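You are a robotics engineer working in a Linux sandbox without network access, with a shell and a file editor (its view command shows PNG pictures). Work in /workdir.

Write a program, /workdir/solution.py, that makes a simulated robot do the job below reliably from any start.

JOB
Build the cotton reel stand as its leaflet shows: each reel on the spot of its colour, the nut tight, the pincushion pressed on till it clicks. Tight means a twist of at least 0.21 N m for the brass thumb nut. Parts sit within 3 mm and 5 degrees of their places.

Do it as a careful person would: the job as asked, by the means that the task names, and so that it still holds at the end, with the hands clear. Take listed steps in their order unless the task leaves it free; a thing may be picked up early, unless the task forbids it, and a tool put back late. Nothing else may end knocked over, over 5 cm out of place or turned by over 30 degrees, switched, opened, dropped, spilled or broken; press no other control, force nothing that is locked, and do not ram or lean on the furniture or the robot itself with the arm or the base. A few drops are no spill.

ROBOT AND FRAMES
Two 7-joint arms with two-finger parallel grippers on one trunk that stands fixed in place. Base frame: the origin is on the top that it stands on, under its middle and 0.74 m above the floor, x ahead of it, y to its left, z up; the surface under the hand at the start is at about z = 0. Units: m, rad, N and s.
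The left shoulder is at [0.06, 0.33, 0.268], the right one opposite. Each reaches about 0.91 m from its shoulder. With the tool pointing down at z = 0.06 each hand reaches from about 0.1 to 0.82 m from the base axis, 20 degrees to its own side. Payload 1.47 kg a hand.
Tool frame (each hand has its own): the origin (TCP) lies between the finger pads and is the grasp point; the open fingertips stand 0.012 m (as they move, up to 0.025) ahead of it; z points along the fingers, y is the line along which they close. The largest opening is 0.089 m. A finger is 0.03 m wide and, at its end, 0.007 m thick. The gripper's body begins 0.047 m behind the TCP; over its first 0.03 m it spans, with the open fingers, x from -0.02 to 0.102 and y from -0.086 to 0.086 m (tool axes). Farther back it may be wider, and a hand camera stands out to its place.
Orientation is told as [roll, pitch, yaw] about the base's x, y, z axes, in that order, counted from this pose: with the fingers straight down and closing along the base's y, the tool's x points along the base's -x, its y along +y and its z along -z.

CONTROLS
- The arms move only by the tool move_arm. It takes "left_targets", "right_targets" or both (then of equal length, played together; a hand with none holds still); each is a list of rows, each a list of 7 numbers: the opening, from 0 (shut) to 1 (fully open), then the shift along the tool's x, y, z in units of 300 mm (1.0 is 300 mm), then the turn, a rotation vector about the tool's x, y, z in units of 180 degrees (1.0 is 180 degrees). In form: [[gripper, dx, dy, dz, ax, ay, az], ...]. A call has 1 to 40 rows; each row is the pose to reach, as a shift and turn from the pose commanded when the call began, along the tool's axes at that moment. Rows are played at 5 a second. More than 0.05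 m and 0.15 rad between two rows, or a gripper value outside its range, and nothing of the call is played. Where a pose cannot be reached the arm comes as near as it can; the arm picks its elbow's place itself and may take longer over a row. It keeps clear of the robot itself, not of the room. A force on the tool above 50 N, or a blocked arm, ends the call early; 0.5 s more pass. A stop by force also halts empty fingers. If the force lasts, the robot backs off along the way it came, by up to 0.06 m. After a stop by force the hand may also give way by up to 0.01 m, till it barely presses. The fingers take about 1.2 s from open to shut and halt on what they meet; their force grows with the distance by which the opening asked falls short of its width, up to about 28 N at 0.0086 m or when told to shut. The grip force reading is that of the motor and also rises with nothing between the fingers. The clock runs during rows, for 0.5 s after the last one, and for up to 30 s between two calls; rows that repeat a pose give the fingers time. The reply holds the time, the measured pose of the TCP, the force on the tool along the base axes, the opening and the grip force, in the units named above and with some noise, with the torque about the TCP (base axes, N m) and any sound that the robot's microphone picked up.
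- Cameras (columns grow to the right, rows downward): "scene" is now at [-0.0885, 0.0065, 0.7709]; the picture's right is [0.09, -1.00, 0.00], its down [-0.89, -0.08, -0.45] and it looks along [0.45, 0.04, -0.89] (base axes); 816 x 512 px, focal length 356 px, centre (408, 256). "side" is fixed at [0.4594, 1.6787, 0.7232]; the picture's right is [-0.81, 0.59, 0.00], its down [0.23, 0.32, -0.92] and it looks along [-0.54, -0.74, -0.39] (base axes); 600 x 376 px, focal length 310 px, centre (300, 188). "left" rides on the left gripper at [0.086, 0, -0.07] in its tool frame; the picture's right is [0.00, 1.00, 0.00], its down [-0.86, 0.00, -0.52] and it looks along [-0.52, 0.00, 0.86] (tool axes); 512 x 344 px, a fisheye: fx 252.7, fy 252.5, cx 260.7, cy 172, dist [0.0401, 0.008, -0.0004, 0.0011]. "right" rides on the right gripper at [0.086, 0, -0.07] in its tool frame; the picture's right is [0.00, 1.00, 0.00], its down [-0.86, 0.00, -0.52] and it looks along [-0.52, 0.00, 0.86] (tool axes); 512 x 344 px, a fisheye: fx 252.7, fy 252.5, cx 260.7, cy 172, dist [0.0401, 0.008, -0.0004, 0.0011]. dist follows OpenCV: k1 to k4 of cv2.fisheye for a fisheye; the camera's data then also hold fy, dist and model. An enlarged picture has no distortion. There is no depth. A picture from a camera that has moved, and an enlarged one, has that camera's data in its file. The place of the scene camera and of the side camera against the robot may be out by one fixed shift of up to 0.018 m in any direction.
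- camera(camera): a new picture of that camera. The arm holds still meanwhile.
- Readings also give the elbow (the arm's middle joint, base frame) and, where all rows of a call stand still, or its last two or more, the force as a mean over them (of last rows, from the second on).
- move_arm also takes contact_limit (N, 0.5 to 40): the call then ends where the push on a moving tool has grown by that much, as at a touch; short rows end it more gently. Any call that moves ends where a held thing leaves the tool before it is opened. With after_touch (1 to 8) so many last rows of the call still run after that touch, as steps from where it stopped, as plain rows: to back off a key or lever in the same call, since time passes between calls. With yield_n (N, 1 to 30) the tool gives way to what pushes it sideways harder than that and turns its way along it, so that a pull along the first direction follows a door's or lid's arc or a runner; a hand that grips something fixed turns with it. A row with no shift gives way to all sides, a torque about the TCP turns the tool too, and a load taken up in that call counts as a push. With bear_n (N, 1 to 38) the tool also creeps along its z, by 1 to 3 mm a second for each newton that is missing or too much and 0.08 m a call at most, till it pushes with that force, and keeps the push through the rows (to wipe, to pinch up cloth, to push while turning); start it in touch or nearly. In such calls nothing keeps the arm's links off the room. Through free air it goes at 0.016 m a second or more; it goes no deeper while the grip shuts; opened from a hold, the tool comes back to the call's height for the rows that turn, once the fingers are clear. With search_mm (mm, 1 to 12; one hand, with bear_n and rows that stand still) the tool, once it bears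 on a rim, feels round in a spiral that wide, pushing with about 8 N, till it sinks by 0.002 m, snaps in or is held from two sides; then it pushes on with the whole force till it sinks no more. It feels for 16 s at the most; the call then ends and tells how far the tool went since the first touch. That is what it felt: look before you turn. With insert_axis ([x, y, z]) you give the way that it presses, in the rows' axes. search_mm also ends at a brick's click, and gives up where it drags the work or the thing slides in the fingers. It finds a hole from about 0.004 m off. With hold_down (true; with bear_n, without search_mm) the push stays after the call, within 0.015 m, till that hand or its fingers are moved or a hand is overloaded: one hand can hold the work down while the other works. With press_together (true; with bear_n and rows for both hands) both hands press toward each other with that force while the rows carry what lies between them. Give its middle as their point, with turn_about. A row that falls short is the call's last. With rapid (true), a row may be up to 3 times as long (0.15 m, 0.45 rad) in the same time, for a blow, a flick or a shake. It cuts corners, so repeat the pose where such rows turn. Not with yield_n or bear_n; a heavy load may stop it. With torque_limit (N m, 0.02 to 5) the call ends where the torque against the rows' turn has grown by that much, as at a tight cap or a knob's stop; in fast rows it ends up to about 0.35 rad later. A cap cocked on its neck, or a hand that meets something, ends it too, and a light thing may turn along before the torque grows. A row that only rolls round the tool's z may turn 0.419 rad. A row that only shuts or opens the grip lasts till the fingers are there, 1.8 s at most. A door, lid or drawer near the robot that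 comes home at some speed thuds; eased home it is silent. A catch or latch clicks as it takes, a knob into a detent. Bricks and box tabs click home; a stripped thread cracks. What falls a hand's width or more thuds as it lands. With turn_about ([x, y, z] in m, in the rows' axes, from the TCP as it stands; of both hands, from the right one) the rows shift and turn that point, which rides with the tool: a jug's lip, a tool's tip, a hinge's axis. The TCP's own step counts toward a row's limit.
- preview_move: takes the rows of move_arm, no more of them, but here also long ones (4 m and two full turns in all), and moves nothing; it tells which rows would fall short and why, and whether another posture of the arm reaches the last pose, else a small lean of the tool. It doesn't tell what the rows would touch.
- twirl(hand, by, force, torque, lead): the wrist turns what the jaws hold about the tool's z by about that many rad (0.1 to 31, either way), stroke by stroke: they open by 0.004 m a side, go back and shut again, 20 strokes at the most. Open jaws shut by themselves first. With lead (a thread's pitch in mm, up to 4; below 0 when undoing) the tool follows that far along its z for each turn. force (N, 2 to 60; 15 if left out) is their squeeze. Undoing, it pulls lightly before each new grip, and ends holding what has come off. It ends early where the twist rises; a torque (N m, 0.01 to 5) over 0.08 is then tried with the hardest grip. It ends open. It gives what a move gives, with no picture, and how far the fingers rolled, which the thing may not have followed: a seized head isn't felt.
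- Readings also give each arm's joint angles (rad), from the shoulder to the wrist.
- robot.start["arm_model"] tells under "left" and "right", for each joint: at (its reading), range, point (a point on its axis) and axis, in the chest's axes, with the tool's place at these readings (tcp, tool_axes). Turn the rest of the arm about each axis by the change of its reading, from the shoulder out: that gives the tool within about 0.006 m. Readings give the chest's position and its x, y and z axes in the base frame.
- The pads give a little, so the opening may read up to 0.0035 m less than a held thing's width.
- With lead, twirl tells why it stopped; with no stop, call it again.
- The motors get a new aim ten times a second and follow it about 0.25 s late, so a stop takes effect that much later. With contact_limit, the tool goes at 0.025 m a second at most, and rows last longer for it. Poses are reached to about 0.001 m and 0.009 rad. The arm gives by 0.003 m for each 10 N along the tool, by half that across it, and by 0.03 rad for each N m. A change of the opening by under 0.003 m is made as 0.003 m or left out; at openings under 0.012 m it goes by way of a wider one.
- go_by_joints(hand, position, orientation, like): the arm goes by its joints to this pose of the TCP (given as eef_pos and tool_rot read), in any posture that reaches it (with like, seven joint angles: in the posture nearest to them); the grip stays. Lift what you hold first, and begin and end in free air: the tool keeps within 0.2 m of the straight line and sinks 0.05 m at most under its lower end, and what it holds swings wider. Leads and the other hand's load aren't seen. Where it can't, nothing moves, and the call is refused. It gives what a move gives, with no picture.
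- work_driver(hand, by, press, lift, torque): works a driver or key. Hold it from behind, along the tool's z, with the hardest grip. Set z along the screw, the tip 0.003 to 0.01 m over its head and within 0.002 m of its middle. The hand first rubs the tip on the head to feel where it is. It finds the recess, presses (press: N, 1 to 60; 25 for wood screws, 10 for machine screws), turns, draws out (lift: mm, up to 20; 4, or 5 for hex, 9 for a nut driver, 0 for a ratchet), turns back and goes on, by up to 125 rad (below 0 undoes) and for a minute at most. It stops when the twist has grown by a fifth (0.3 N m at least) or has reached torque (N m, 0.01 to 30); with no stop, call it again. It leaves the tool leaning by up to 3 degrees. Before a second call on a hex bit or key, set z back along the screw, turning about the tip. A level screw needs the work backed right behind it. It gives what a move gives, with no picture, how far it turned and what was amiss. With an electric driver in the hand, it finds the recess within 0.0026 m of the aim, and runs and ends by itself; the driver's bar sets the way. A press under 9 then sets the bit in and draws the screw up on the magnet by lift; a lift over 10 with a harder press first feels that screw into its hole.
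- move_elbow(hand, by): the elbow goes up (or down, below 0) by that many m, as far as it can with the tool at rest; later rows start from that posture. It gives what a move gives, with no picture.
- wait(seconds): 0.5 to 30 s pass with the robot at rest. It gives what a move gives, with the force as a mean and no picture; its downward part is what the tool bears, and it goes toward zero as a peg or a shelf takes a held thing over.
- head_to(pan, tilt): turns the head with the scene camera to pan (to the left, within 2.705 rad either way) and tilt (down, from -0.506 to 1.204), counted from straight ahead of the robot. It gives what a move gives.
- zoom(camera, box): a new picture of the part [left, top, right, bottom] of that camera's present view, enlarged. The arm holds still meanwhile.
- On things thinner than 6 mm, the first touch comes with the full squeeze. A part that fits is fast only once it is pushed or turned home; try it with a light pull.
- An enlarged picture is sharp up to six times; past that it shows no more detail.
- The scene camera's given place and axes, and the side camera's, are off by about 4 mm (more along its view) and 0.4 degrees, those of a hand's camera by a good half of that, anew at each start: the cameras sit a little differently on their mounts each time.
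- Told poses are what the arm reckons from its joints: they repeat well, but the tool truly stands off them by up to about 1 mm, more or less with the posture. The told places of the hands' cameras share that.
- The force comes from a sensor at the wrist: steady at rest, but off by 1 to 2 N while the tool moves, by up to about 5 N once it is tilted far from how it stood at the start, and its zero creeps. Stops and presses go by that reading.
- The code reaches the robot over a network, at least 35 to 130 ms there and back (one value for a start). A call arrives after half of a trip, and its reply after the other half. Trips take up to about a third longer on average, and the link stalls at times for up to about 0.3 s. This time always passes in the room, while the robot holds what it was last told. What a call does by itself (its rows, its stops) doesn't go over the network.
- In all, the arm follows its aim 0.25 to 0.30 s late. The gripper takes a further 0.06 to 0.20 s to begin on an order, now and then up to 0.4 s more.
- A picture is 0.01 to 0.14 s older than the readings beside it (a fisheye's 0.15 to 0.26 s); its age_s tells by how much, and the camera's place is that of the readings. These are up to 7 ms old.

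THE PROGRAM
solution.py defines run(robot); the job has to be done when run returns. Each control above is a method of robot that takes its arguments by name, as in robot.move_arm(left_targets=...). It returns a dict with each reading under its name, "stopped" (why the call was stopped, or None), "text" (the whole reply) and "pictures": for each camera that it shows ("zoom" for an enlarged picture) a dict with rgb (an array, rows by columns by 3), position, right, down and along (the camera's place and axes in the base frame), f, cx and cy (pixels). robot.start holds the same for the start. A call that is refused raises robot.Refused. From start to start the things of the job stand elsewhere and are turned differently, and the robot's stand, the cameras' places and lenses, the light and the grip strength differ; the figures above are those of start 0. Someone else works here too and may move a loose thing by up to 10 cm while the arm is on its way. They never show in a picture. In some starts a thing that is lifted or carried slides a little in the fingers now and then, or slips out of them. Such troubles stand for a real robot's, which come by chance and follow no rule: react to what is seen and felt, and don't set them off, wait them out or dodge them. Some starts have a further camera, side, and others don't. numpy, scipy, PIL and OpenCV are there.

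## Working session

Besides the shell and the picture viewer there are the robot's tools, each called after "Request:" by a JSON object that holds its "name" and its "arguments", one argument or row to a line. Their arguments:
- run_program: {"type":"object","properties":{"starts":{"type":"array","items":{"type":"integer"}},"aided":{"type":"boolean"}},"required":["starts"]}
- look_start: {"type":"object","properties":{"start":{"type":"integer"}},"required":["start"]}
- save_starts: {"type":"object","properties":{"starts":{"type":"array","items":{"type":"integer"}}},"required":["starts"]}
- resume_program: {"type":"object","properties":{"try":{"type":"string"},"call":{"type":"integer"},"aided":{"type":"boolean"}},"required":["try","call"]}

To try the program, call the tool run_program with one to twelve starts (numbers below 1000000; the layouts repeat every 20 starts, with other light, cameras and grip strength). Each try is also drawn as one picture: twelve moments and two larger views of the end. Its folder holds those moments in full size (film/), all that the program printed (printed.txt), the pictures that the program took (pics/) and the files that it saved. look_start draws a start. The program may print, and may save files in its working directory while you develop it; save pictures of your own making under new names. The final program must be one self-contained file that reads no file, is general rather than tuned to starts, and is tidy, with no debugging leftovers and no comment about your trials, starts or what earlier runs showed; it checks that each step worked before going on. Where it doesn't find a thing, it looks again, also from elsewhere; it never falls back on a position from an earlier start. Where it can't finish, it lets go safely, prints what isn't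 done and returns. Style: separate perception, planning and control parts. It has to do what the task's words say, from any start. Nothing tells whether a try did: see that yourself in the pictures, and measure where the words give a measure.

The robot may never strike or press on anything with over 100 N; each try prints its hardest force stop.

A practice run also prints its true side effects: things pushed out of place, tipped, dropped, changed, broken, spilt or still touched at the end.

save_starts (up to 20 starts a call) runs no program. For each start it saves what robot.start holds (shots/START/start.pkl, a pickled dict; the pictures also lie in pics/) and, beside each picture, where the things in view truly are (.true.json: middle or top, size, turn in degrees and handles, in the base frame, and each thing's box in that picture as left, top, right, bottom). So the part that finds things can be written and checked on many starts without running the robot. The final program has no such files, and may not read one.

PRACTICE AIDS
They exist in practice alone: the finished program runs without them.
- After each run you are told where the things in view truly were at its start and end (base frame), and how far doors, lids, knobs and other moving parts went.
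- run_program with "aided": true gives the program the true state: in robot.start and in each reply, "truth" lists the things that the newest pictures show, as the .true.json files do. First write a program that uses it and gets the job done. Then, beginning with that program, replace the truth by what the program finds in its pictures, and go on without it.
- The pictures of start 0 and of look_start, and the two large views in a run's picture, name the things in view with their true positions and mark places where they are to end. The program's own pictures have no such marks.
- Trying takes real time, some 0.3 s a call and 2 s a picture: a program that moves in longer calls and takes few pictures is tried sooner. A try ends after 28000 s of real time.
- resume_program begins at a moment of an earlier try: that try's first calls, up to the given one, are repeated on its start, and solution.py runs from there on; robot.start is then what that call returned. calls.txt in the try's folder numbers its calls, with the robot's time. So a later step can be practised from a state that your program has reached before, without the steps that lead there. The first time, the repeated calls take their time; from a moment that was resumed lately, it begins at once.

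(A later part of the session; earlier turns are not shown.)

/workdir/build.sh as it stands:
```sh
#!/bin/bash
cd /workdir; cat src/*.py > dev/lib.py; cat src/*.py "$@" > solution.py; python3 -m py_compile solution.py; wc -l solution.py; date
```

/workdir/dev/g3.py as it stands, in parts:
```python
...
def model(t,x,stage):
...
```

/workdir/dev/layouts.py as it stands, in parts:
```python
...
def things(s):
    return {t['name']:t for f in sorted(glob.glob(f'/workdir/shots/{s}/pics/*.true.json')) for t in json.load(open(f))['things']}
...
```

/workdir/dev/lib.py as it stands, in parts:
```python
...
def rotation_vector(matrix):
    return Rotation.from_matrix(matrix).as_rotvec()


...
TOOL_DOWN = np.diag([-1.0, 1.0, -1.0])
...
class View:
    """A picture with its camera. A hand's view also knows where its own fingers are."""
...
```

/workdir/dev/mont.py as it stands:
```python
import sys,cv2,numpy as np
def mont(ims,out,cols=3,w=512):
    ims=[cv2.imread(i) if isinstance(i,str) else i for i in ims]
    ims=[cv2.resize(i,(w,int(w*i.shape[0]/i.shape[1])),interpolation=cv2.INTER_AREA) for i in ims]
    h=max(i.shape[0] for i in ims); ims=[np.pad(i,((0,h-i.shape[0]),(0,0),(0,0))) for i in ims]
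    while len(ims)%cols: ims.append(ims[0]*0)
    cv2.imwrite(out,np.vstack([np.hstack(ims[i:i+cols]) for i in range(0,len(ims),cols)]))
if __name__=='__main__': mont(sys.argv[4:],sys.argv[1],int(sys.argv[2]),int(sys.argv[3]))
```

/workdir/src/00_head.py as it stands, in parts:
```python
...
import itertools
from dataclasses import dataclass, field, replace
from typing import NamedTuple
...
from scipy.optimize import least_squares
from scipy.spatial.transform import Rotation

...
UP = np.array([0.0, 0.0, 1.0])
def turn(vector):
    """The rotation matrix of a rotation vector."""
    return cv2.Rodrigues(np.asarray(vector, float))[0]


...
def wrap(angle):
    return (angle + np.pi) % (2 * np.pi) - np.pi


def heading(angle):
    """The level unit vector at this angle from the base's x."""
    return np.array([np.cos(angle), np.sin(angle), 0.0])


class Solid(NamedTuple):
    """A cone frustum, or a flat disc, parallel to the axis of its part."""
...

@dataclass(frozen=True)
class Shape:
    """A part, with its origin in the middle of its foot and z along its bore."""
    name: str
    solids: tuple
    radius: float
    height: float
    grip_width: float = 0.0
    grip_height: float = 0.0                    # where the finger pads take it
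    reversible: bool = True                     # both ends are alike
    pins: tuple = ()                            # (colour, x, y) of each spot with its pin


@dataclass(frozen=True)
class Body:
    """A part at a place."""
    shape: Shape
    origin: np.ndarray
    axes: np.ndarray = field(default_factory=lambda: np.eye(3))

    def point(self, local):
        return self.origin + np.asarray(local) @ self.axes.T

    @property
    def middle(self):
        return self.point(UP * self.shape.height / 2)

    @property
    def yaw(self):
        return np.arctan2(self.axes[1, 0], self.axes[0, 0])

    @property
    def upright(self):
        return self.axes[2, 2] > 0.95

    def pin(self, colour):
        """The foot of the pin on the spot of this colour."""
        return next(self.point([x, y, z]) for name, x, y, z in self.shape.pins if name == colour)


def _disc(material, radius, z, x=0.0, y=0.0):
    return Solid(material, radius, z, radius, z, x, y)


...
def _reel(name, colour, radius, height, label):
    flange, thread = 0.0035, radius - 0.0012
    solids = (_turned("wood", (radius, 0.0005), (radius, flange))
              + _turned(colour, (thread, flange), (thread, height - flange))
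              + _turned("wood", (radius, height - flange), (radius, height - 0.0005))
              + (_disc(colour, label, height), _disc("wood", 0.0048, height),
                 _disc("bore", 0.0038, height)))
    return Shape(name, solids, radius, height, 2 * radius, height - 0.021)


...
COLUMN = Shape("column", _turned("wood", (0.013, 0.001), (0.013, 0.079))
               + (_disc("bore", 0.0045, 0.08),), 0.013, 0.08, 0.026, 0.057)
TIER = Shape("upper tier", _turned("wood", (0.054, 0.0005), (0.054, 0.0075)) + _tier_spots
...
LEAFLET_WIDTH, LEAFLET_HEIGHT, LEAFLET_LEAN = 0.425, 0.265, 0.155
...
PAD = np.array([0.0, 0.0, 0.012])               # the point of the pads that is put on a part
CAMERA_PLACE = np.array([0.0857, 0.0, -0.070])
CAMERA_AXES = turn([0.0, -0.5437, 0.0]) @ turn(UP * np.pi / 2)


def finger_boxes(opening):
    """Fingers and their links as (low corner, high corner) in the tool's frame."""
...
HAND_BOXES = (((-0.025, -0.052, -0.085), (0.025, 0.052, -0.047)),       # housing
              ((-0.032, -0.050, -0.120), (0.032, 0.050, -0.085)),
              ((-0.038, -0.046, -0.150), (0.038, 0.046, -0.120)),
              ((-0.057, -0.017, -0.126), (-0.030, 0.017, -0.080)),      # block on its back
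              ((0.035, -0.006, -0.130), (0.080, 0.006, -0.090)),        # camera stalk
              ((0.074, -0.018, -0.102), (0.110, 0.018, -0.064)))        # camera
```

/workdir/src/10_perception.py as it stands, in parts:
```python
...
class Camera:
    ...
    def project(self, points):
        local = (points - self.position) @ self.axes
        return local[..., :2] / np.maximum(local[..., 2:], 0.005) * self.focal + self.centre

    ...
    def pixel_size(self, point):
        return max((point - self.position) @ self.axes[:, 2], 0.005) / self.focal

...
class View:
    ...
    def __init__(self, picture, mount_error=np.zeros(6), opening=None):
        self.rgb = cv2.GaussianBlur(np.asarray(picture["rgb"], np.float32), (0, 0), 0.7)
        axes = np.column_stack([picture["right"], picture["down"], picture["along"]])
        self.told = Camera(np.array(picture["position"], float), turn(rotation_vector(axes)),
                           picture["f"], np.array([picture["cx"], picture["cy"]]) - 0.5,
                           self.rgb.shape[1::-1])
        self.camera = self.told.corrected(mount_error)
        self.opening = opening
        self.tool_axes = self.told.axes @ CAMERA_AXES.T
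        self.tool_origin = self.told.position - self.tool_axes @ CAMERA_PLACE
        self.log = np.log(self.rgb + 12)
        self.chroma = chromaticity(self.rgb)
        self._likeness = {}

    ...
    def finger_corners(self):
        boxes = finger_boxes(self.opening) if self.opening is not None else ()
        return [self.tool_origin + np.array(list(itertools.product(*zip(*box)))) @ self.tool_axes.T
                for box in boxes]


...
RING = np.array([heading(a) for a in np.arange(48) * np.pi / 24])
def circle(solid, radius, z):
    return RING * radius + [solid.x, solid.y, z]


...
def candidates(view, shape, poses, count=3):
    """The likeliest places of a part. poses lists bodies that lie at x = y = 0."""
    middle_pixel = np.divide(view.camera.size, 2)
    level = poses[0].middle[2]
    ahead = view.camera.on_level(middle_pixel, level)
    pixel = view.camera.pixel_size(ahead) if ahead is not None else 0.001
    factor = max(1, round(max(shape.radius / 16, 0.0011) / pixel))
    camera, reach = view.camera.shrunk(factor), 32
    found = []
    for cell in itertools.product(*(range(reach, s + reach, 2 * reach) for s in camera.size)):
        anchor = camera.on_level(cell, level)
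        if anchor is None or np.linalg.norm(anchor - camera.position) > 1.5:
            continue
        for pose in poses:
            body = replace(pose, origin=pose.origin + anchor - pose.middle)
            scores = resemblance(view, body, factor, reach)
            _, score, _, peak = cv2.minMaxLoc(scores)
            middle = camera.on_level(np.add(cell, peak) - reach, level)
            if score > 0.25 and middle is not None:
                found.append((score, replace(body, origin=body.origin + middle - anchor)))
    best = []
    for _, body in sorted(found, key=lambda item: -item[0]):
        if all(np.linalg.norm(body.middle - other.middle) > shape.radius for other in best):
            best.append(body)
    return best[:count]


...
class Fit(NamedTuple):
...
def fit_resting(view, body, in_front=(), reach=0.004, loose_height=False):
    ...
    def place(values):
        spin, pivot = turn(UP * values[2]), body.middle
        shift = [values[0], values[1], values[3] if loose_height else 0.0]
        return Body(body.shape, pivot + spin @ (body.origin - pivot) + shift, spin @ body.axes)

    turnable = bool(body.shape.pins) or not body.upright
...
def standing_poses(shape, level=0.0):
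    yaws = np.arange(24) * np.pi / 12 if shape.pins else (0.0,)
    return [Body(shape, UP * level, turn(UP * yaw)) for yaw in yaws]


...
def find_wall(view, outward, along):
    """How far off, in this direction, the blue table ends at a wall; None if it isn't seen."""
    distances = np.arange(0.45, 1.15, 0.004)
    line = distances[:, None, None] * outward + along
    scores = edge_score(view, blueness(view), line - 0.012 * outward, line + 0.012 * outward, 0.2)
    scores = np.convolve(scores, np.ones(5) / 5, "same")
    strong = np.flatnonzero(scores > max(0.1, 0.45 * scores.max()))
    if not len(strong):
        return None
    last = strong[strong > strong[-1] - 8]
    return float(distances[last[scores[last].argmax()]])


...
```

View /tmp/lay.png

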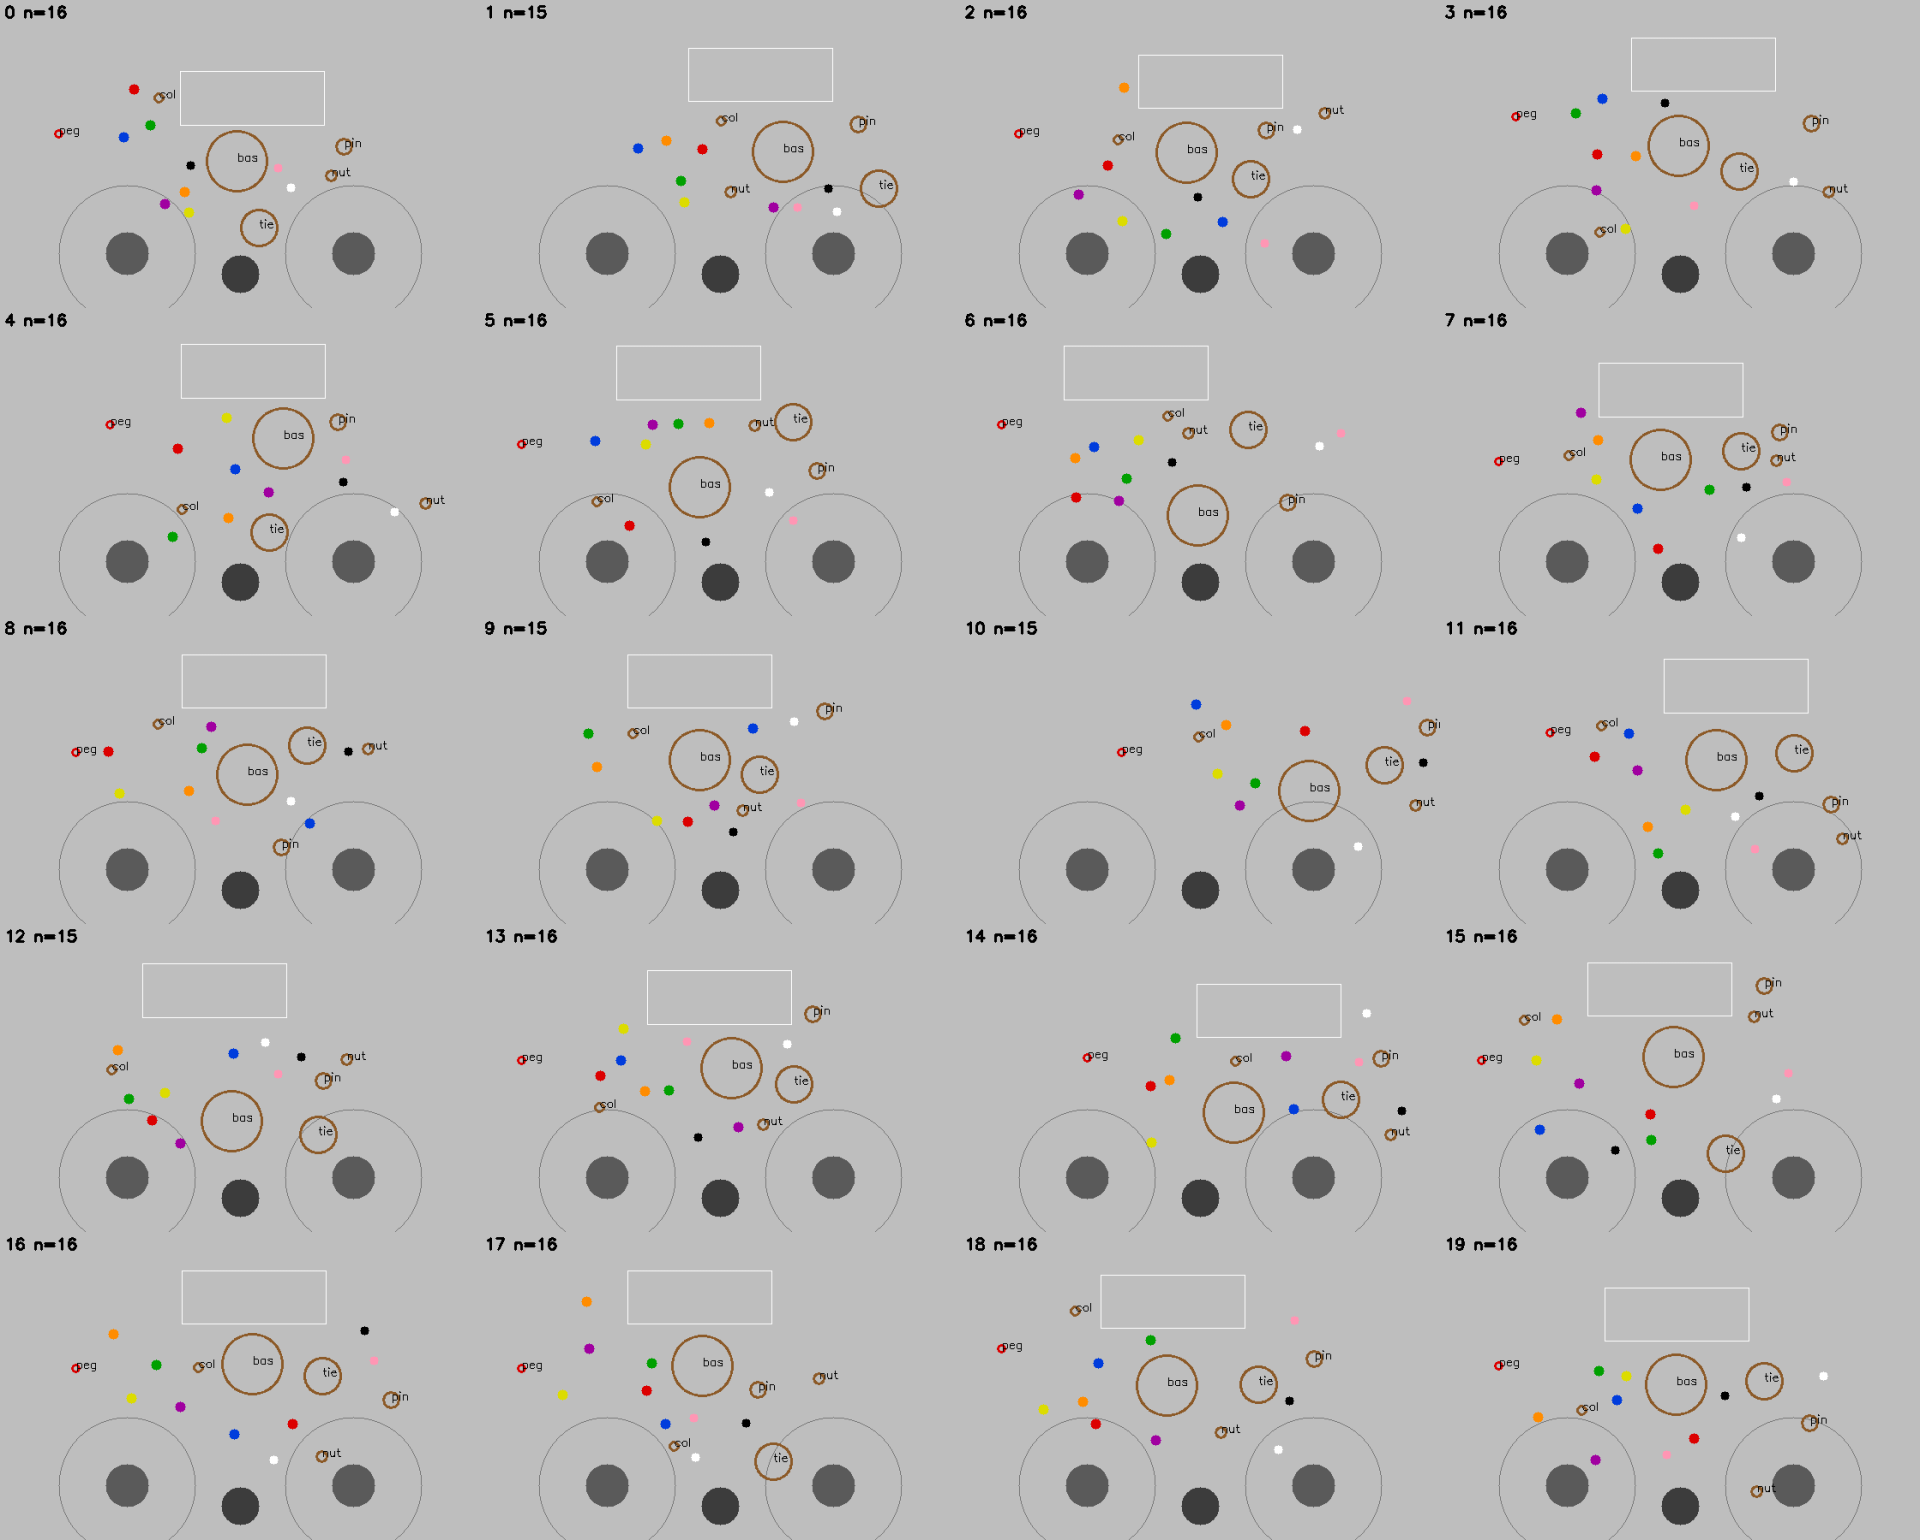

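```bash
cd /workdir/dev; cat > /tmp/a.py <<'EOF'
import sys; sys.path.insert(0,'/workdir/dev')
from lib import *
import pickle
from layouts import things
np.set_printoptions(precision=4,suppress=True,linewidth=200)
st=pickle.load(open('/workdir/shots/0/start.pkl','rb'))
print([k for k in st])
for h in ('left','right'):
    for k,v in st['arm_model'][h].items(): print(h,k,np.round(v,4).tolist() if not isinstance(v,str) else v)
for h in ('left','right'):
    v=View(st['pictures'][h]); R=Rotation.from_euler('xyz',st[h+'_tool_rot']).as_matrix()@TOOL_DOWN
    print(h,v.tool_origin-st[h+'_eef_pos'],rotation_vector(v.tool_axes@R.T))
for s in range(20):
    st=pickle.load(open(f'/workdir/shots/{s}/start.pkl','rb'))
    out=[]
    for h in ('left','right'):
        v=View(st['pictures'][h]); R=Rotation.from_euler('xyz',st[h+'_tool_rot']).as_matrix()@TOOL_DOWN
        out+=[(R.T@(v.tool_origin-st[h+'_eef_pos'])*1000).round(1),(rotation_vector(R.T@v.tool_axes)*1000).round(1)]
    p=st['pictures']['left']
    print(s,*out,st['chest position'],st['head pan, tilt'],round(p['f'],1),round(p['cx'],1),round(p['cy'],1),round(st['pictures']['scene']['f']),{t['tilt'] for t in things(s).values()})
print({k:v for k,v in p.items() if k!='rgb'})
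EOF
python3 /tmp/a.py; ls ../runs/005_start0
```

```text
['stopped', 'text', 'time_s', 'left_eef_pos', 'left_tool_rot', 'left_force', 'left_ft_torque', 'left_opening', 'left_finger_force', 'left_joint angles', 'left_elbow', 'right_eef_pos', 'right_tool_rot', 'right_force', 'right_ft_torque', 'right_opening', 'right_finger_force', 'right_joint angles', 'right_elbow', 'chest position', 'chest axes', 'head pan, tilt', 'pictures', 'arm_model']
left at [0.6796, -0.3142, -0.262, 2.1146, -0.0827, 1.331, -2.6902]
left range [[-3.0543, 3.0543], [-2.0246, 2.0595], [-3.0543, 3.0543], [-0.0524, 3.159], [-3.0543, 3.0543], [-1.6581, 3.1067], [-3.0543, 3.0543]]
left point [[0.06, 0.33, 0.0], [0.06, 0.33, 0.0], [-0.0104, 0.3869, 0.2787], [0.0356, 0.3672, 0.2944], [0.3546, 0.2204, 0.2884], [0.3546, 0.2204, 0.2884], [0.4231, 0.1873, 0.1915]]
left axis [[0.0, 0.0, -1.0], [0.6285, 0.7778, 0.0], [0.2404, -0.1943, -0.951], [0.4155, 0.9061, -0.08], [-0.8751, 0.4222, 0.2366], [0.4346, 0.9006, 0.0002], [-0.001, 0.0003, 1.0]]
calls.txt
film
film.png
log.pkl
pics
printed.txt
solution.pyTraceback (most recent call last):
  File "/tmp/a.py", line 9, in <module>
    for k,v in st['arm_model'][h].items(): print(h,k,np.round(v,4).tolist() if not isinstance(v,str) else v)
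                                                     ~~~~~~~~^^^^^
    return _wrapfunc(a, 'round', decimals=decimals, out=out)
    return _wrapit(obj, method, *args, **kwds)
    result = getattr(arr, method)(*args, **kwds)
numpy._core._exceptions._UFuncOutputCastingError: Cannot cast ufunc 'multiply' output from dtype('float64') to dtype('bool') with casting rule 'same_kind'
```

```bash
cd /workdir/dev; sed -i 's/print(h,k,np.round(v,4).tolist() if not isinstance(v,str) else v)/print(h,k,v)/' /tmp/a.py; python3 /tmp/a.py | tail -n +6
```

```text
left slides [False, False, False, False, False, False, False]
left tcp [0.4233, 0.1873, 0.0417]
left tool_axes [[-1.0, -0.0017, -0.001], [-0.0017, 1.0, -0.0003], [0.001, -0.0003, -1.0]]
right at [1.04545, -0.38676, -0.36861, 2.03593, -0.13683, 1.46904, -2.42636]
right range [[-3.05433, 3.05433], [-2.02458, 2.05949], [-3.05433, 3.05433], [-0.05236, 3.15905], [-3.05433, 3.05433], [-1.65806, 3.10669], [-3.05433, 3.05433]]
right point [[0.06, -0.33, 0.0], [0.06, -0.33, 0.0], [0.0046, -0.4256, 0.2714], [0.0437, -0.3958, 0.2899], [0.3136, -0.1751, 0.3317], [0.3136, -0.1751, 0.3317], [0.371, -0.1252, 0.2347]]
right axis [[0.0, 0.0, 1.0], [-0.8652, 0.5015, 0.0], [-0.1891, -0.3263, 0.9262], [-0.6397, 0.7565, 0.1359], [0.7507, 0.6529, -0.101], [-0.6563, 0.7545, 0.0001], [0.0003, 0.0004, -1.0]]
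right slides [False, False, False, False, False, False, False]
right tcp [0.371, -0.1251, 0.0849]
right tool_axes [[-1.0, -0.0006, -0.0003], [-0.0006, 1.0, 0.0004], [0.0003, 0.0004, -1.0]]
left [ 0.0003 -0.0007  0.0005] [-0.001   0.0004 -0.0004]
right [-0.0003 -0.0005 -0.0002] [ 0.0001 -0.0008 -0.0025]
0 [-0.3 -0.7 -0.5] [1.  0.4 0.4] [ 0.3 -0.5  0.2] [-0.1 -0.8  2.5] [0.0001, -0.0, 0.2679] [0.091, 1.101] 252.7 260.7 172.0 356 {0}
1 [ 0.  -0.4 -0.5] [-1.8 -0.5 -1. ] [ 0.9 -0.4  0.2] [-0.7 -0.7  0.4] [-0.0002, -0.0, 0.268] [-0.365, 1.044] 252.7 260.7 172.0 369 {0}
2 [-0.4  0.1 -0.8] [ 1.4 -2.1 -0.1] [-0.4 -0.1  0.4] [ 2.  -2.7 -1.4] [-0.0001, -0.0, 0.2679] [0.129, 1.11] 252.7 260.7 172.0 317 {0}
3 [-0.4 -0.6 -0.3] [ 0.2 -0.7  0.2] [ 0.3 -0.7 -0.2] [-0.3  0.  -0.3] [0.0002, -0.0003, 0.2681] [-0.161, 1.082] 252.7 260.7 172.0 338 {0}
4 [ 1.6 -0.   0.6] [-0.   0.7  0.4] [0.  0.9 0.3] [-0.8  0.6  1.4] [-0.0001, -0.0001, 0.268] [-0.311, 1.077] 252.7 260.7 172.0 333 {0}
5 [-0.5 -0.3 -0.5] [1.4 0.1 1.5] [-0.3 -0.7 -0.1] [ 0.4 -0.7  2.2] [0.0001, 0.0, 0.268] [0.229, 1.11] 252.7 260.7 172.0 365 {0}
6 [ 0.1  0.5 -0.2] [ 0.1 -1.3 -0.2] [-0.7  0.4  0.5] [ 0.  -0.6  0.4] [0.0002, -0.0001, 0.268] [-0.065, 1.122] 252.7 260.7 172.0 336 {0}
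7 [-0.2 -0.4 -0.2] [0.3 1.2 0.3] [ 0.3 -0.5  0.4] [-0.5  0.3  0.2] [0.0001, 0.0001, 0.268] [0.042, 1.093] 252.7 260.7 172.0 402 {0}
8 [ 0.2 -0.6 -0.6] [ 0.7 -1.2 -0.6] [ 0.7  0.3 -0.1] [ 2.1 -0.4  0.2] [-0.0, 0.0001, 0.268] [0.155, 1.1] 252.7 260.7 172.0 318 {0}
9 [-0.2  0.  -0.5] [-1.3 -0.5 -0.2] [ 0.3 -0.5 -0.3] [-0.5 -0.7 -0.8] [0.0001, -0.0001, 0.2684] [0.099, 1.054] 252.7 260.7 172.0 358 {0}
10 [ 0.4 -0.3 -0.4] [-0.9  1.  -0.1] [0.9 0.  0.3] [-1.   0.8  0.4] [-0.0, -0.0002, 0.268] [-0.483, 0.969] 252.7 260.7 172.0 370 {0}
11 [ 0.5  0.6 -0.2] [-0.4  0.5 -1.7] [-0.1  1.   0.1] [-0.5  0.  -2.5] [-0.0, -0.0002, 0.2681] [-0.171, 1.087] 252.7 260.7 172.0 413 {0}
12 [-0.1  0.3 -0.3] [-0.3  1.2 -0. ] [-0.8  0.1  0.2] [ 0.1 -0.9  1.3] [0.0001, -0.0001, 0.268] [0.086, 1.105] 252.7 260.7 172.0 317 {0}
13 [-0.3  0.3 -0.4] [-0.9  0.4 -0.6] [-0.6 -0.2  0.5] [-0.3  0.   0. ] [0.0001, -0.0, 0.268] [0.182, 1.045] 252.7 260.7 172.0 406 {0}
14 [-0.3  0.1 -0.5] [-0.5 -0.6 -1.7] [-0.4 -0.4  0.2] [-0.7 -0.4 -1.4] [-0.0001, 0.0, 0.2679] [-0.363, 1.066] 252.7 260.7 172.0 318 {0}
15 [ 0.3 -0.  -0.2] [-0.5  0.8 -1.7] [0.3 0.2 0.3] [-0.8  1.1 -0.7] [-0.0001, 0.0, 0.2681] [0.213, 1.098] 252.7 260.7 172.0 332 {0}
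16 [ 0.1  0.1 -0.2] [-0.4  0.1 -1.7] [ 0.8  0.3 -0.1] [-1.7 -0.1 -1.5] [0.0001, 0.0001, 0.2679] [-0.141, 1.044] 252.7 260.7 172.0 331 {0}
17 [ 0.4 -0.1 -0.3] [ 0.8  0.7 -1.1] [0.4 0.5 0.1] [ 0.9  0.5 -0.8] [-0.0001, -0.0002, 0.2681] [0.255, 1.107] 252.7 260.7 172.0 336 {0}
18 [-0.5 -0.4 -0. ] [-0.2 -0.1  1.1] [ 0.2 -0.8  0.4] [ 0.1  0.6 -0.1] [-0.0001, 0.0, 0.2679] [0.138, 1.042] 252.7 260.7 172.0 406 {0}
19 [ 0.2 -0.2 -0.6] [-0.8 -1.   1. ] [0.4 0.  0.3] [-0.6  0.  -0.6] [-0.0, 0.0002, 0.2681] [-0.11, 1.096] 252.7 260.7 172.0 341 {0}
{'position': array([0.2953, 0.2619, 0.3713]), 'right': array([ 0.001 ,  1.    , -0.0012]), 'down': array([ 0.8558, -0.0002,  0.5173]), 'along': array([ 0.5173, -0.0015, -0.8558]), 'f': 252.7, 'cx': 260.7, 'cy': 172.0, 'fy': 252.5, 'dist': array([ 0.0401,  0.008 , -0.0004,  0.0011]), 'model': 'fisheye', 'age_s': 0.203}
```

```bash
cd /workdir; python3 - <<'EOF'
import re
p='src/00_head.py'; s=open(p).read()
a=s.index('@dataclass(frozen=True)\nclass Body:'); b=s.index('def _disc(')
s=s[:a]+'''@dataclass(frozen=True)
class Frame:
    """A place with its axes, which are the columns of a matrix."""
    origin: np.ndarray
    axes: np.ndarray

    def point(self, local):
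        return self.origin + np.asarray(local) @ self.axes.T

    def carry(self, inner):
        """A frame or body that is given in this frame, as it lies outside of it."""
        return replace(inner, origin=self.point(inner.origin), axes=self.axes @ inner.axes)

    def inverse(self):
        return Frame(-self.origin @ self.axes, self.axes.T)

    def shifted(self, shift):
        return replace(self, origin=self.origin + shift)

    def at_height(self, z):
        return self.shifted(UP * (z - self.origin[2]))

    def turned(self, rotation, pivot):
        return replace(self, origin=pivot + rotation @ (self.origin - pivot),
                       axes=rotation @ self.axes)

    def gap_to(self, other):
        """The distance and the angle between two frames."""
        return (np.linalg.norm(other.origin - self.origin),
                np.linalg.norm(rotation_vector(self.axes.T @ other.axes)))

    @property
    def yaw(self):
        return np.arctan2(-self.axes[0, 1], self.axes[1, 1])


@dataclass(frozen=True)
class Body(Frame):
    """A part at a place."""
    shape: Shape

    @property
    def middle(self):
        return self.point(UP * self.shape.height / 2)

    @property
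    def upright(self):
        return self.axes[2, 2] > 0.95

    def pin(self, colour):
        """The foot of the pin on the spot of this colour."""
        return next(self.point([x, y, z]) for name, x, y, z in self.shape.pins if name == colour)


'''+s[b:]
s=s.replace("# (colour, x, y) of each spot with its pin","# (colour, x, y, z) of each spot with its pin")
s=s.replace("from dataclasses import dataclass, field, replace","from dataclasses import dataclass, replace\nfrom functools import lru_cache")
s=s.replace("radius, height, 2 * radius, height - 0.021)","radius, height, 2 * radius, 0.55 * height)")
s=s.replace("0.013, 0.08, 0.026, 0.057)","0.013, 0.08, 0.026, 0.071)")
open(p,'w').write(s)
p='src/10_perception.py'; s=open(p).read()
s=s.replace('''        spin, pivot = turn(UP * values[2]), body.middle
        shift = [values[0], values[1], values[3] if loose_height else 0.0]
        return Body(body.shape, pivot + spin @ (body.origin - pivot) + shift, spin @ body.axes)
''','''        shift = [values[0], values[1], values[3] if loose_height else 0.0]
        return body.turned(turn(UP * values[2]), body.middle).shifted(shift)
''')
s=s.replace("Body(shape, UP * level, turn(UP * yaw))","Body(UP * level, turn(UP * yaw), shape)")
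s=s.replace("replace(pose, origin=pose.origin + anchor - pose.middle)","pose.shifted(anchor - pose.middle)")
s=s.replace("replace(body, origin=body.origin + middle - anchor)","body.shifted(middle - anchor)")
s=s.replace('''        self.tool_axes = self.told.axes @ CAMERA_AXES.T
        self.tool_origin = self.told.position - self.tool_axes @ CAMERA_PLACE
''','''        self.tool = Frame(self.told.position, self.told.axes).carry(HAND_CAMERA.inverse())
''')
s=s.replace("self.tool_origin + np.array(list(itertools.product(*zip(*box)))) @ self.tool_axes.T\n                for box in boxes]","self.tool.point(list(itertools.product(*zip(*box)))) for box in boxes]")
s=s.replace("np.arange(0.45, 1.15, 0.004)","np.arange(0.45, 1.0, 0.004)")
open(p,'w').write(s)
p='src/00_head.py'; s=open(p).read()
s=s.replace('''CAMERA_PLACE = np.array([0.0857, 0.0, -0.070])
CAMERA_AXES = turn([0.0, -0.5437, 0.0]) @ turn(UP * np.pi / 2)
''','''HAND_CAMERA = Frame(np.array([0.0857, 0.0, -0.070]),
                    turn([0.0, -0.5437, 0.0]) @ turn(UP * np.pi / 2))
''')
open(p,'w').write(s)
EOF
cat > src/20_planning.py <<'EOF'

# ======================================================================================
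# Planning
# ======================================================================================

ROW_SHIFT, ROW_TURN = 0.042, 0.14               # the most that one row moves the tool
TOUCH_MARGIN = 0.0025                           # kept from things beside a grasp
SWING_MARGIN = 0.02                             # kept from things while travelling
FIXTURE_MARGIN = 0.012                          # kept from the walls and the robot itself
SWING_FLOOR = 0.095                             # long ways stay above all loose parts
FINGER_CLEARANCE = 0.008                        # on each side of a part that is to be taken
YAWS = np.arange(24) * np.pi / 12


# ---- The arm's kinematics ------------------------------------------------------------

class Posture(NamedTuple):
    joints: np.ndarray
    tool: Frame
    points: np.ndarray                          # a point on each joint's axis
    axes: np.ndarray

    def links(self):
        """Spheres (x, y, z, radius) that hold the arm from above its shoulder to the hand."""
        (_, shoulder, upper, elbow, _, wrist, flange), axes = self.points, self.axes
        forearm = wrist + axes[4] * ((elbow - wrist) @ axes[4])
        spheres = [(shoulder + 0.65 * (upper - shoulder), 0.06), (upper, 0.06),
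                   (elbow + 0.055 * axes[3], 0.06), (elbow - 0.055 * axes[3], 0.06),
                   (wrist + 0.04 * axes[5], 0.05), (wrist - 0.04 * axes[5], 0.05), (flange, 0.04)]
        spheres += [(forearm + t * (wrist - forearm), 0.06) for t in (0.2, 0.4, 0.6, 0.8)]
        spheres += [(self.tool.point([0, 0, z]), 0.044) for z in (-0.19, -0.225, -0.26)]
        return np.array([[*centre, radius] for centre, radius in spheres])

    def outline(self):
        """Spheres that hold the whole arm with its foot and its hand."""
        shoulder, across = self.points[1], self.axes[1]
        spheres = [(shoulder * [1, 1, t], 0.065) for t in (0.1, 0.3, 0.5, 0.7)]
        spheres += [(shoulder + t * across + rise * (self.points[2] - shoulder), 0.07)
                    for t in (-0.05, 0.05) for rise in (0.0, 0.3)]
        spheres += [(self.tool.point(local), radius) for local, radius in (
            ((0, 0, -0.11), 0.065), ((0.09, 0, -0.085), 0.04),
            ((0, 0.045, -0.045), 0.05), ((0, -0.045, -0.045), 0.05), ((0, 0, -0.01), 0.05))]
        return np.vstack([self.links(), [[*centre, radius] for centre, radius in spheres]])


class Chain:
    """The joints of one arm."""

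    def __init__(self, model, chest):
        self.rest = np.array(model["at"])
        self.low, self.high = np.transpose(model["range"]) + [[0.05], [-0.05]]
        self.points = np.add(model["point"], chest)
        self.axes = model["axis"] / np.linalg.norm(model["axis"], axis=1, keepdims=True)
        self.tool = Frame(np.add(model["tcp"], chest), np.transpose(model["tool_axes"]))
        self.shoulder = self.points[1]

    def posture(self, joints):
        rotation, shift = np.eye(3), np.zeros(3)
        points, axes = np.empty((7, 3)), np.empty((7, 3))
        for k, angle in enumerate(joints - self.rest):
            points[k], axes[k] = rotation @ self.points[k] + shift, rotation @ self.axes[k]
            rotation = rotation @ turn(self.axes[k] * angle)
            shift = points[k] - rotation @ self.points[k]
        return Posture(joints, Frame(shift, rotation).carry(self.tool), points, axes)

    def follow(self, posture, pose, swivel=None):
        """The posture that the least joint motion gives for a pose nearby, or None.

        This is how the arm itself follows rows. A swivel fixes the third joint.
        """
        before = posture.joints
        for _ in range(3):
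            tool = posture.tool
            jacobian = np.vstack([np.cross(posture.axes, tool.origin - posture.points).T,
                                  posture.axes.T, np.eye(7)[2] * (swivel is not None)])
            error = np.concatenate([pose.origin - tool.origin,
                                    rotation_vector(pose.axes @ tool.axes.T),
                                    [(swivel or 0.0) - posture.joints[2]]])
            step = np.linalg.solve(jacobian.T @ jacobian + 1e-6 * np.eye(7), jacobian.T @ error)
            posture = self.posture(posture.joints + step)
        joints = posture.joints
        within = np.all((joints >= np.minimum(self.low, before))
                        & (joints <= np.maximum(self.high, before)))
        smooth = abs(joints - before).max() < 0.6 and joints[3] > 0.75
        reached = np.linalg.norm(posture.tool.origin - pose.origin) < 0.001
        return posture if within and smooth and reached else None

    def bearing(self, point):
        return np.arctan2(*(point - self.shoulder)[1::-1])

    def reach(self, point):
        return np.linalg.norm((point - self.shoulder)[..., :2], axis=-1)


# ---- Obstacles -----------------------------------------------------------------------

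def surface_points(boxes, spacing):
    points = []
    for low, high in boxes:
        lines = [np.linspace(a, b, 1 + int(np.ceil((b - a) / spacing))) for a, b in zip(low, high)]
        grid = np.stack(np.meshgrid(*lines), -1).reshape(-1, 3)
        on_face = np.isclose(grid[:, :2], low[:2]) | np.isclose(grid[:, :2], high[:2])
        points.append(grid[on_face.any(1) | np.isclose(grid[:, 2], high[2])])
    return np.vstack(points)


@lru_cache(maxsize=None)
def hand_points(opening, spacing):
    return surface_points(HAND_BOXES + finger_boxes(opening), spacing)


def rim_points(body):
    """Points round a body's foot, middle and top."""
    shape = body.shape
    return body.point(np.vstack([RING[::3] * shape.radius + UP * z
                                 for z in np.linspace(0, shape.height, 3)]))


def posts_of(body):
    """Upright cylinders (x, y, radius, top) that hold a body."""
    shape = body.shape
    if body.upright:
        solids = [s for s in shape.solids if s.z1 > s.z0] if shape.pins else [
            Solid("", shape.radius, 0.0, shape.radius, shape.height)]
        return [(*body.point([s.x, s.y, 0.0])[:2], max(s.r0, s.r1), body.origin[2] + s.z1)
                for s in solids]
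    top = rim_points(body)[:, 2].max()
    return [(*body.point(UP * z)[:2], shape.radius, top) for z in np.linspace(0, shape.height, 5)]


def post_distances(posts, points, radii):
    """For each post, how near the nearest of the spheres is."""
    beside = np.hypot(points[:, :1] - posts[:, 0], points[:, 1:2] - posts[:, 1]) - posts[:, 2]
    above = points[:, 2:] - posts[:, 3]
    outside = np.where((beside > 0) & (above > 0), np.hypot(beside, above),
                       np.maximum(beside, above))
    return (outside - np.reshape(radii, (-1, 1))).min(0)


def leaflet_distances(foot, points):
    x, y, z = (points - foot).T
    before = (z * LEAFLET_LEAN - x * LEAFLET_HEIGHT) / np.hypot(LEAFLET_LEAN, LEAFLET_HEIGHT)
    return np.max([before, abs(y) - LEAFLET_WIDTH / 2, z - LEAFLET_HEIGHT], axis=0) - 0.01


@dataclass(frozen=True)
class Obstacles:
    """What one arm has to keep clear of."""
    things: np.ndarray                          # posts round the parts
    clutter: np.ndarray                         # posts round whatever else lies on the table
    leaflets: list
    walls: tuple
    robot_posts: np.ndarray
    other_arm: np.ndarray                       # spheres

    def with_body(self, body):
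        return replace(self, things=np.vstack([self.things, posts_of(body)]))

    def on_table(self, points, radii=0.0, horizon=0.03):
        """The distance to each thing on the table that is within the horizon."""
        far = horizon + np.max(radii)
        low, high = points.min(0) - far, points.max(0) + far
        result = [[horizon], [(leaflet_distances(f, points) - radii).min() for f in self.leaflets]]
        for posts in (self.things, self.clutter):
            near = posts[np.all((posts[:, :2] + posts[:, 2:3] > low[:2])
                                & (posts[:, :2] - posts[:, 2:3] < high[:2]), axis=1)
                         & (posts[:, 3] > low[2])]
            if len(near):
                lower = points[:, 2] <= max(near[:, 3].max() + far, points[:, 2].min())
                distances = post_distances(near, points[lower],
                                           np.broadcast_to(radii, lower.shape)[lower])
                result.append(distances if posts is self.things else [distances.min()])
        return np.concatenate(result)

    def to_fixtures(self, points, radii=0.0):
        ahead, right = self.walls
        to_walls = np.minimum(ahead - points[:, 0], points[:, 1] - right) - 0.015
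        to_arm = (cdist(points, self.other_arm[:, :3]) - self.other_arm[:, 3]).min(1) - 0.02
        return min((np.minimum(to_walls, to_arm) - radii).min(),
                   post_distances(self.robot_posts, points, radii).min())


# ---- Ways from pose to pose ----------------------------------------------------------

def line(start, goal, step=ROW_SHIFT):
    """The poses on the straight way to the goal, without the start."""
    distance, angle = start.gap_to(goal)
    count = max(1, int(np.ceil(max(distance / step, angle / ROW_TURN))))
    spin = rotation_vector(start.axes.T @ goal.axes)
    return [Frame(start.origin + t * (goal.origin - start.origin), start.axes @ turn(t * spin))
            for t in np.arange(1, count + 1) / count]


def tool_pose(pad_point, yaw, tilt=0.0, pad=PAD):
    """The tool with its pads at a point. A tilt above 0 lowers the camera's side."""
    axes = turn(UP * yaw) @ TOOL_DOWN @ turn([0.0, -tilt, 0.0])
    return Frame(pad_point - axes @ pad, axes)


class Way(NamedTuple):
    """Travel to a pose above the target; from there the hand can go straight down to it."""
    poses: list
    target: Frame
    posture: Posture                            # above the target


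class Planner:
    """Finds ways for one arm, with its fingers at some opening and perhaps a part in them."""

    def __init__(self, chain, obstacles, opening, held=None):
        self.chain, self.obstacles = chain, obstacles
        self.fine, self.coarse = (hand_points(round(opening, 3), s) for s in (0.007, 0.016))
        self.load = rim_points(held) if held else np.empty((0, 3))

    def crowding(self, pose):
        """How tight a pose is for the hand: 0 in the open, infinite where it would touch."""
        points = pose.point(self.coarse)
        if points[:, 2].min() < 0.001 or self.obstacles.to_fixtures(points) < FIXTURE_MARGIN:
            return np.inf
        distances = self.obstacles.on_table(pose.point(self.fine))
        if distances.min() < TOUCH_MARGIN:
            return np.inf
        return float((np.clip(1 - distances / 0.025, 0, 1) ** 3).sum())

    def trace(self, posture, poses):
        """The posture after following the poses, or None if the arm can't or mustn't."""
        def room_left(state):
            spheres = state.links()
            centres, radii = spheres[:, :3], spheres[:, 3]
            return min(self.obstacles.to_fixtures(centres, radii),
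                       self.obstacles.to_fixtures(state.tool.point(self.coarse)),
                       self.obstacles.on_table(centres, radii).min())

        least = min(FIXTURE_MARGIN, room_left(posture) - 0.002)
        for pose in poses:
            posture = self.chain.follow(posture, pose)
            if posture is None or room_left(posture) < least:
                return None
        return posture

    def level_elbow(self, posture):
        """The posture for the same pose with the arm in one upright plane, or None."""
        for swivel in np.linspace(posture.joints[2], 0.0, 13)[1:]:
            posture = self.chain.follow(posture, posture.tool, swivel)
            if posture is None:
                return None
            spheres = posture.links()
            if self.obstacles.to_fixtures(spheres[:, :3], spheres[:, 3]) < FIXTURE_MARGIN:
                return None
        return posture

    def yaw_change(self, posture, goal):
        """The turn about the vertical, to the goal's yaw, that keeps the wrist within range."""
        swing = self.chain.bearing(goal.origin) - self.chain.bearing(posture.tool.origin)
        changes = wrap(goal.yaw - posture.tool.yaw) + np.array([0, 2, -2]) * np.pi
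        rolls = posture.joints[6] + np.sign(posture.axes[6, 2]) * (changes - swing)
        best = abs(rolls).argmin()
        return changes[best], rolls[best]

    def swing(self, start, goal, yaw_change):
        """Closely spaced poses on an arc round the shoulder; every third one is a row."""
        chain = self.chain
        ends = np.array([(chain.bearing(p), chain.reach(p), p[2])
                         for p in (start.origin, goal.origin)])
        lean = rotation_vector((turn(UP * yaw_change) @ start.axes).T @ goal.axes)
        angle, outward, rise = ends[1] - ends[0]
        length = np.linalg.norm([angle * ends[:, 1].max(), outward, rise])
        rows = np.ceil(max(length / ROW_SHIFT, np.hypot(yaw_change, np.linalg.norm(lean))
                           / ROW_TURN, 1))
        poses = []
        for t in np.arange(3 * rows + 1) / (3 * rows):
            bearing, reach, z = ends[0] + t * (ends[1] - ends[0])
            origin = chain.shoulder * [1, 1, 0] + reach * heading(bearing) + UP * z
            poses.append(Frame(origin, turn(UP * t * yaw_change) @ start.axes @ turn(t * lean)))
        return poses

    def route(self, posture, start, goal):
        """Up, across and down again, as low as is safe: the poses and the last posture."""
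        yaw_change, _ = self.yaw_change(posture, goal)
        travel = np.linalg.norm((goal.origin - start.origin)[:2]) + 0.1 * abs(yaw_change)
        margin = min(SWING_MARGIN, TOUCH_MARGIN + 0.3 * travel)
        floor = SWING_FLOOR if travel > 0.05 else 0.0
        cloud = np.vstack([self.coarse, self.load])

        def is_free(pose):
            points = pose.point(cloud)
            return points[:, 2].min() > floor and self.obstacles.on_table(points).min() > margin

        lowest, tries = min(start.origin[2], goal.origin[2]), 0
        for height in np.arange(lowest, max(lowest, 0.42) + 0.01, 0.025):
            first, last = (p.at_height(max(p.origin[2], height)) for p in (start, goal))
            if not (is_free(first) and is_free(last)):
                continue
            across = self.swing(first, last, yaw_change)
            if not all(map(is_free, across)):
                continue
            poses = across[3::3]
            if first.origin[2] > start.origin[2]:
                poses = line(start, first) + [first] + poses
            if last.origin[2] > goal.origin[2]:
                poses = poses + [last] + line(last, goal)
            end = self.trace(posture, poses)
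            tries += 1
            if end is not None or tries == 2:
                return (poses, end) if end is not None else None
        return None

    def ways(self, posture, start, targets, rise, most=40):
        """Yields ways to the targets, which are (pose, extra cost), from the best on."""
        ranked = []
        for target, cost in targets:
            yaw_change, roll = self.yaw_change(posture, target)
            cost += 0.03 * abs(yaw_change) + 0.5 * max(0.0, abs(roll) - 2.5)
            if self.within_reach(target):
                ranked.append((cost + self.crowding(target), len(ranked), target))
        for cost, _, target in sorted(ranked)[:most]:
            above = target.shifted(UP * rise)
            route = self.route(posture, start, above) if cost < np.inf else None
            if route and self.trace(route[1], line(above, target)):
                yield Way(route[0], target, route[1])

    def within_reach(self, pose):
        """A quick test by the distance of the wrist from the shoulder."""
        to_wrist = pose.point([0, 0, -0.247]) - self.chain.shoulder
        along = to_wrist @ pose.axes[:, 2]
        beside = np.sqrt(max(to_wrist @ to_wrist - along ** 2, 0.0)) - 0.076
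        return 0.145 < np.hypot(along, beside) < 0.635
EOF
sed -i 's/^from scipy.spatial.transform import Rotation/from scipy.spatial.distance import cdist\nfrom scipy.spatial.transform import Rotation/' src/00_head.py
./build.sh
cd dev; cat > t_arm.py <<'EOF'
from lib import *
import pickle
from mont import mont
ims=[]
for s in (0,4,10):
    st=pickle.load(open(f'../shots/{s}/start.pkl','rb'))
    for cam in ('scene','side'):
        if cam not in st['pictures']: continue
        v=View(st['pictures'][cam]); im=np.ascontiguousarray(st['pictures'][cam]['rgb'][...,::-1]); k=2 if cam=='side' else 1.5
        im=cv2.resize(im,None,fx=k,fy=k)
        for h in('left','right'):
            c=Chain(st['arm_model'][h],st['chest position']); P=c.posture(np.array(st[h+'_joint angles']))
            for sp in P.outline():
                u=v.camera.project(sp[:3]); r=sp[3]/v.camera.pixel_size(sp[:3])
                cv2.circle(im,tuple(np.int32(u*k)),int(r*k),(0,255,0),1)
        ims.append(im if cam=='scene' else im[60:560,200:1000])
mont(ims[:4],'/tmp/m.png',2,900)
EOF
python3 t_arm.py
```

```text
956 solution.py
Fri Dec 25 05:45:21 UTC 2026
```

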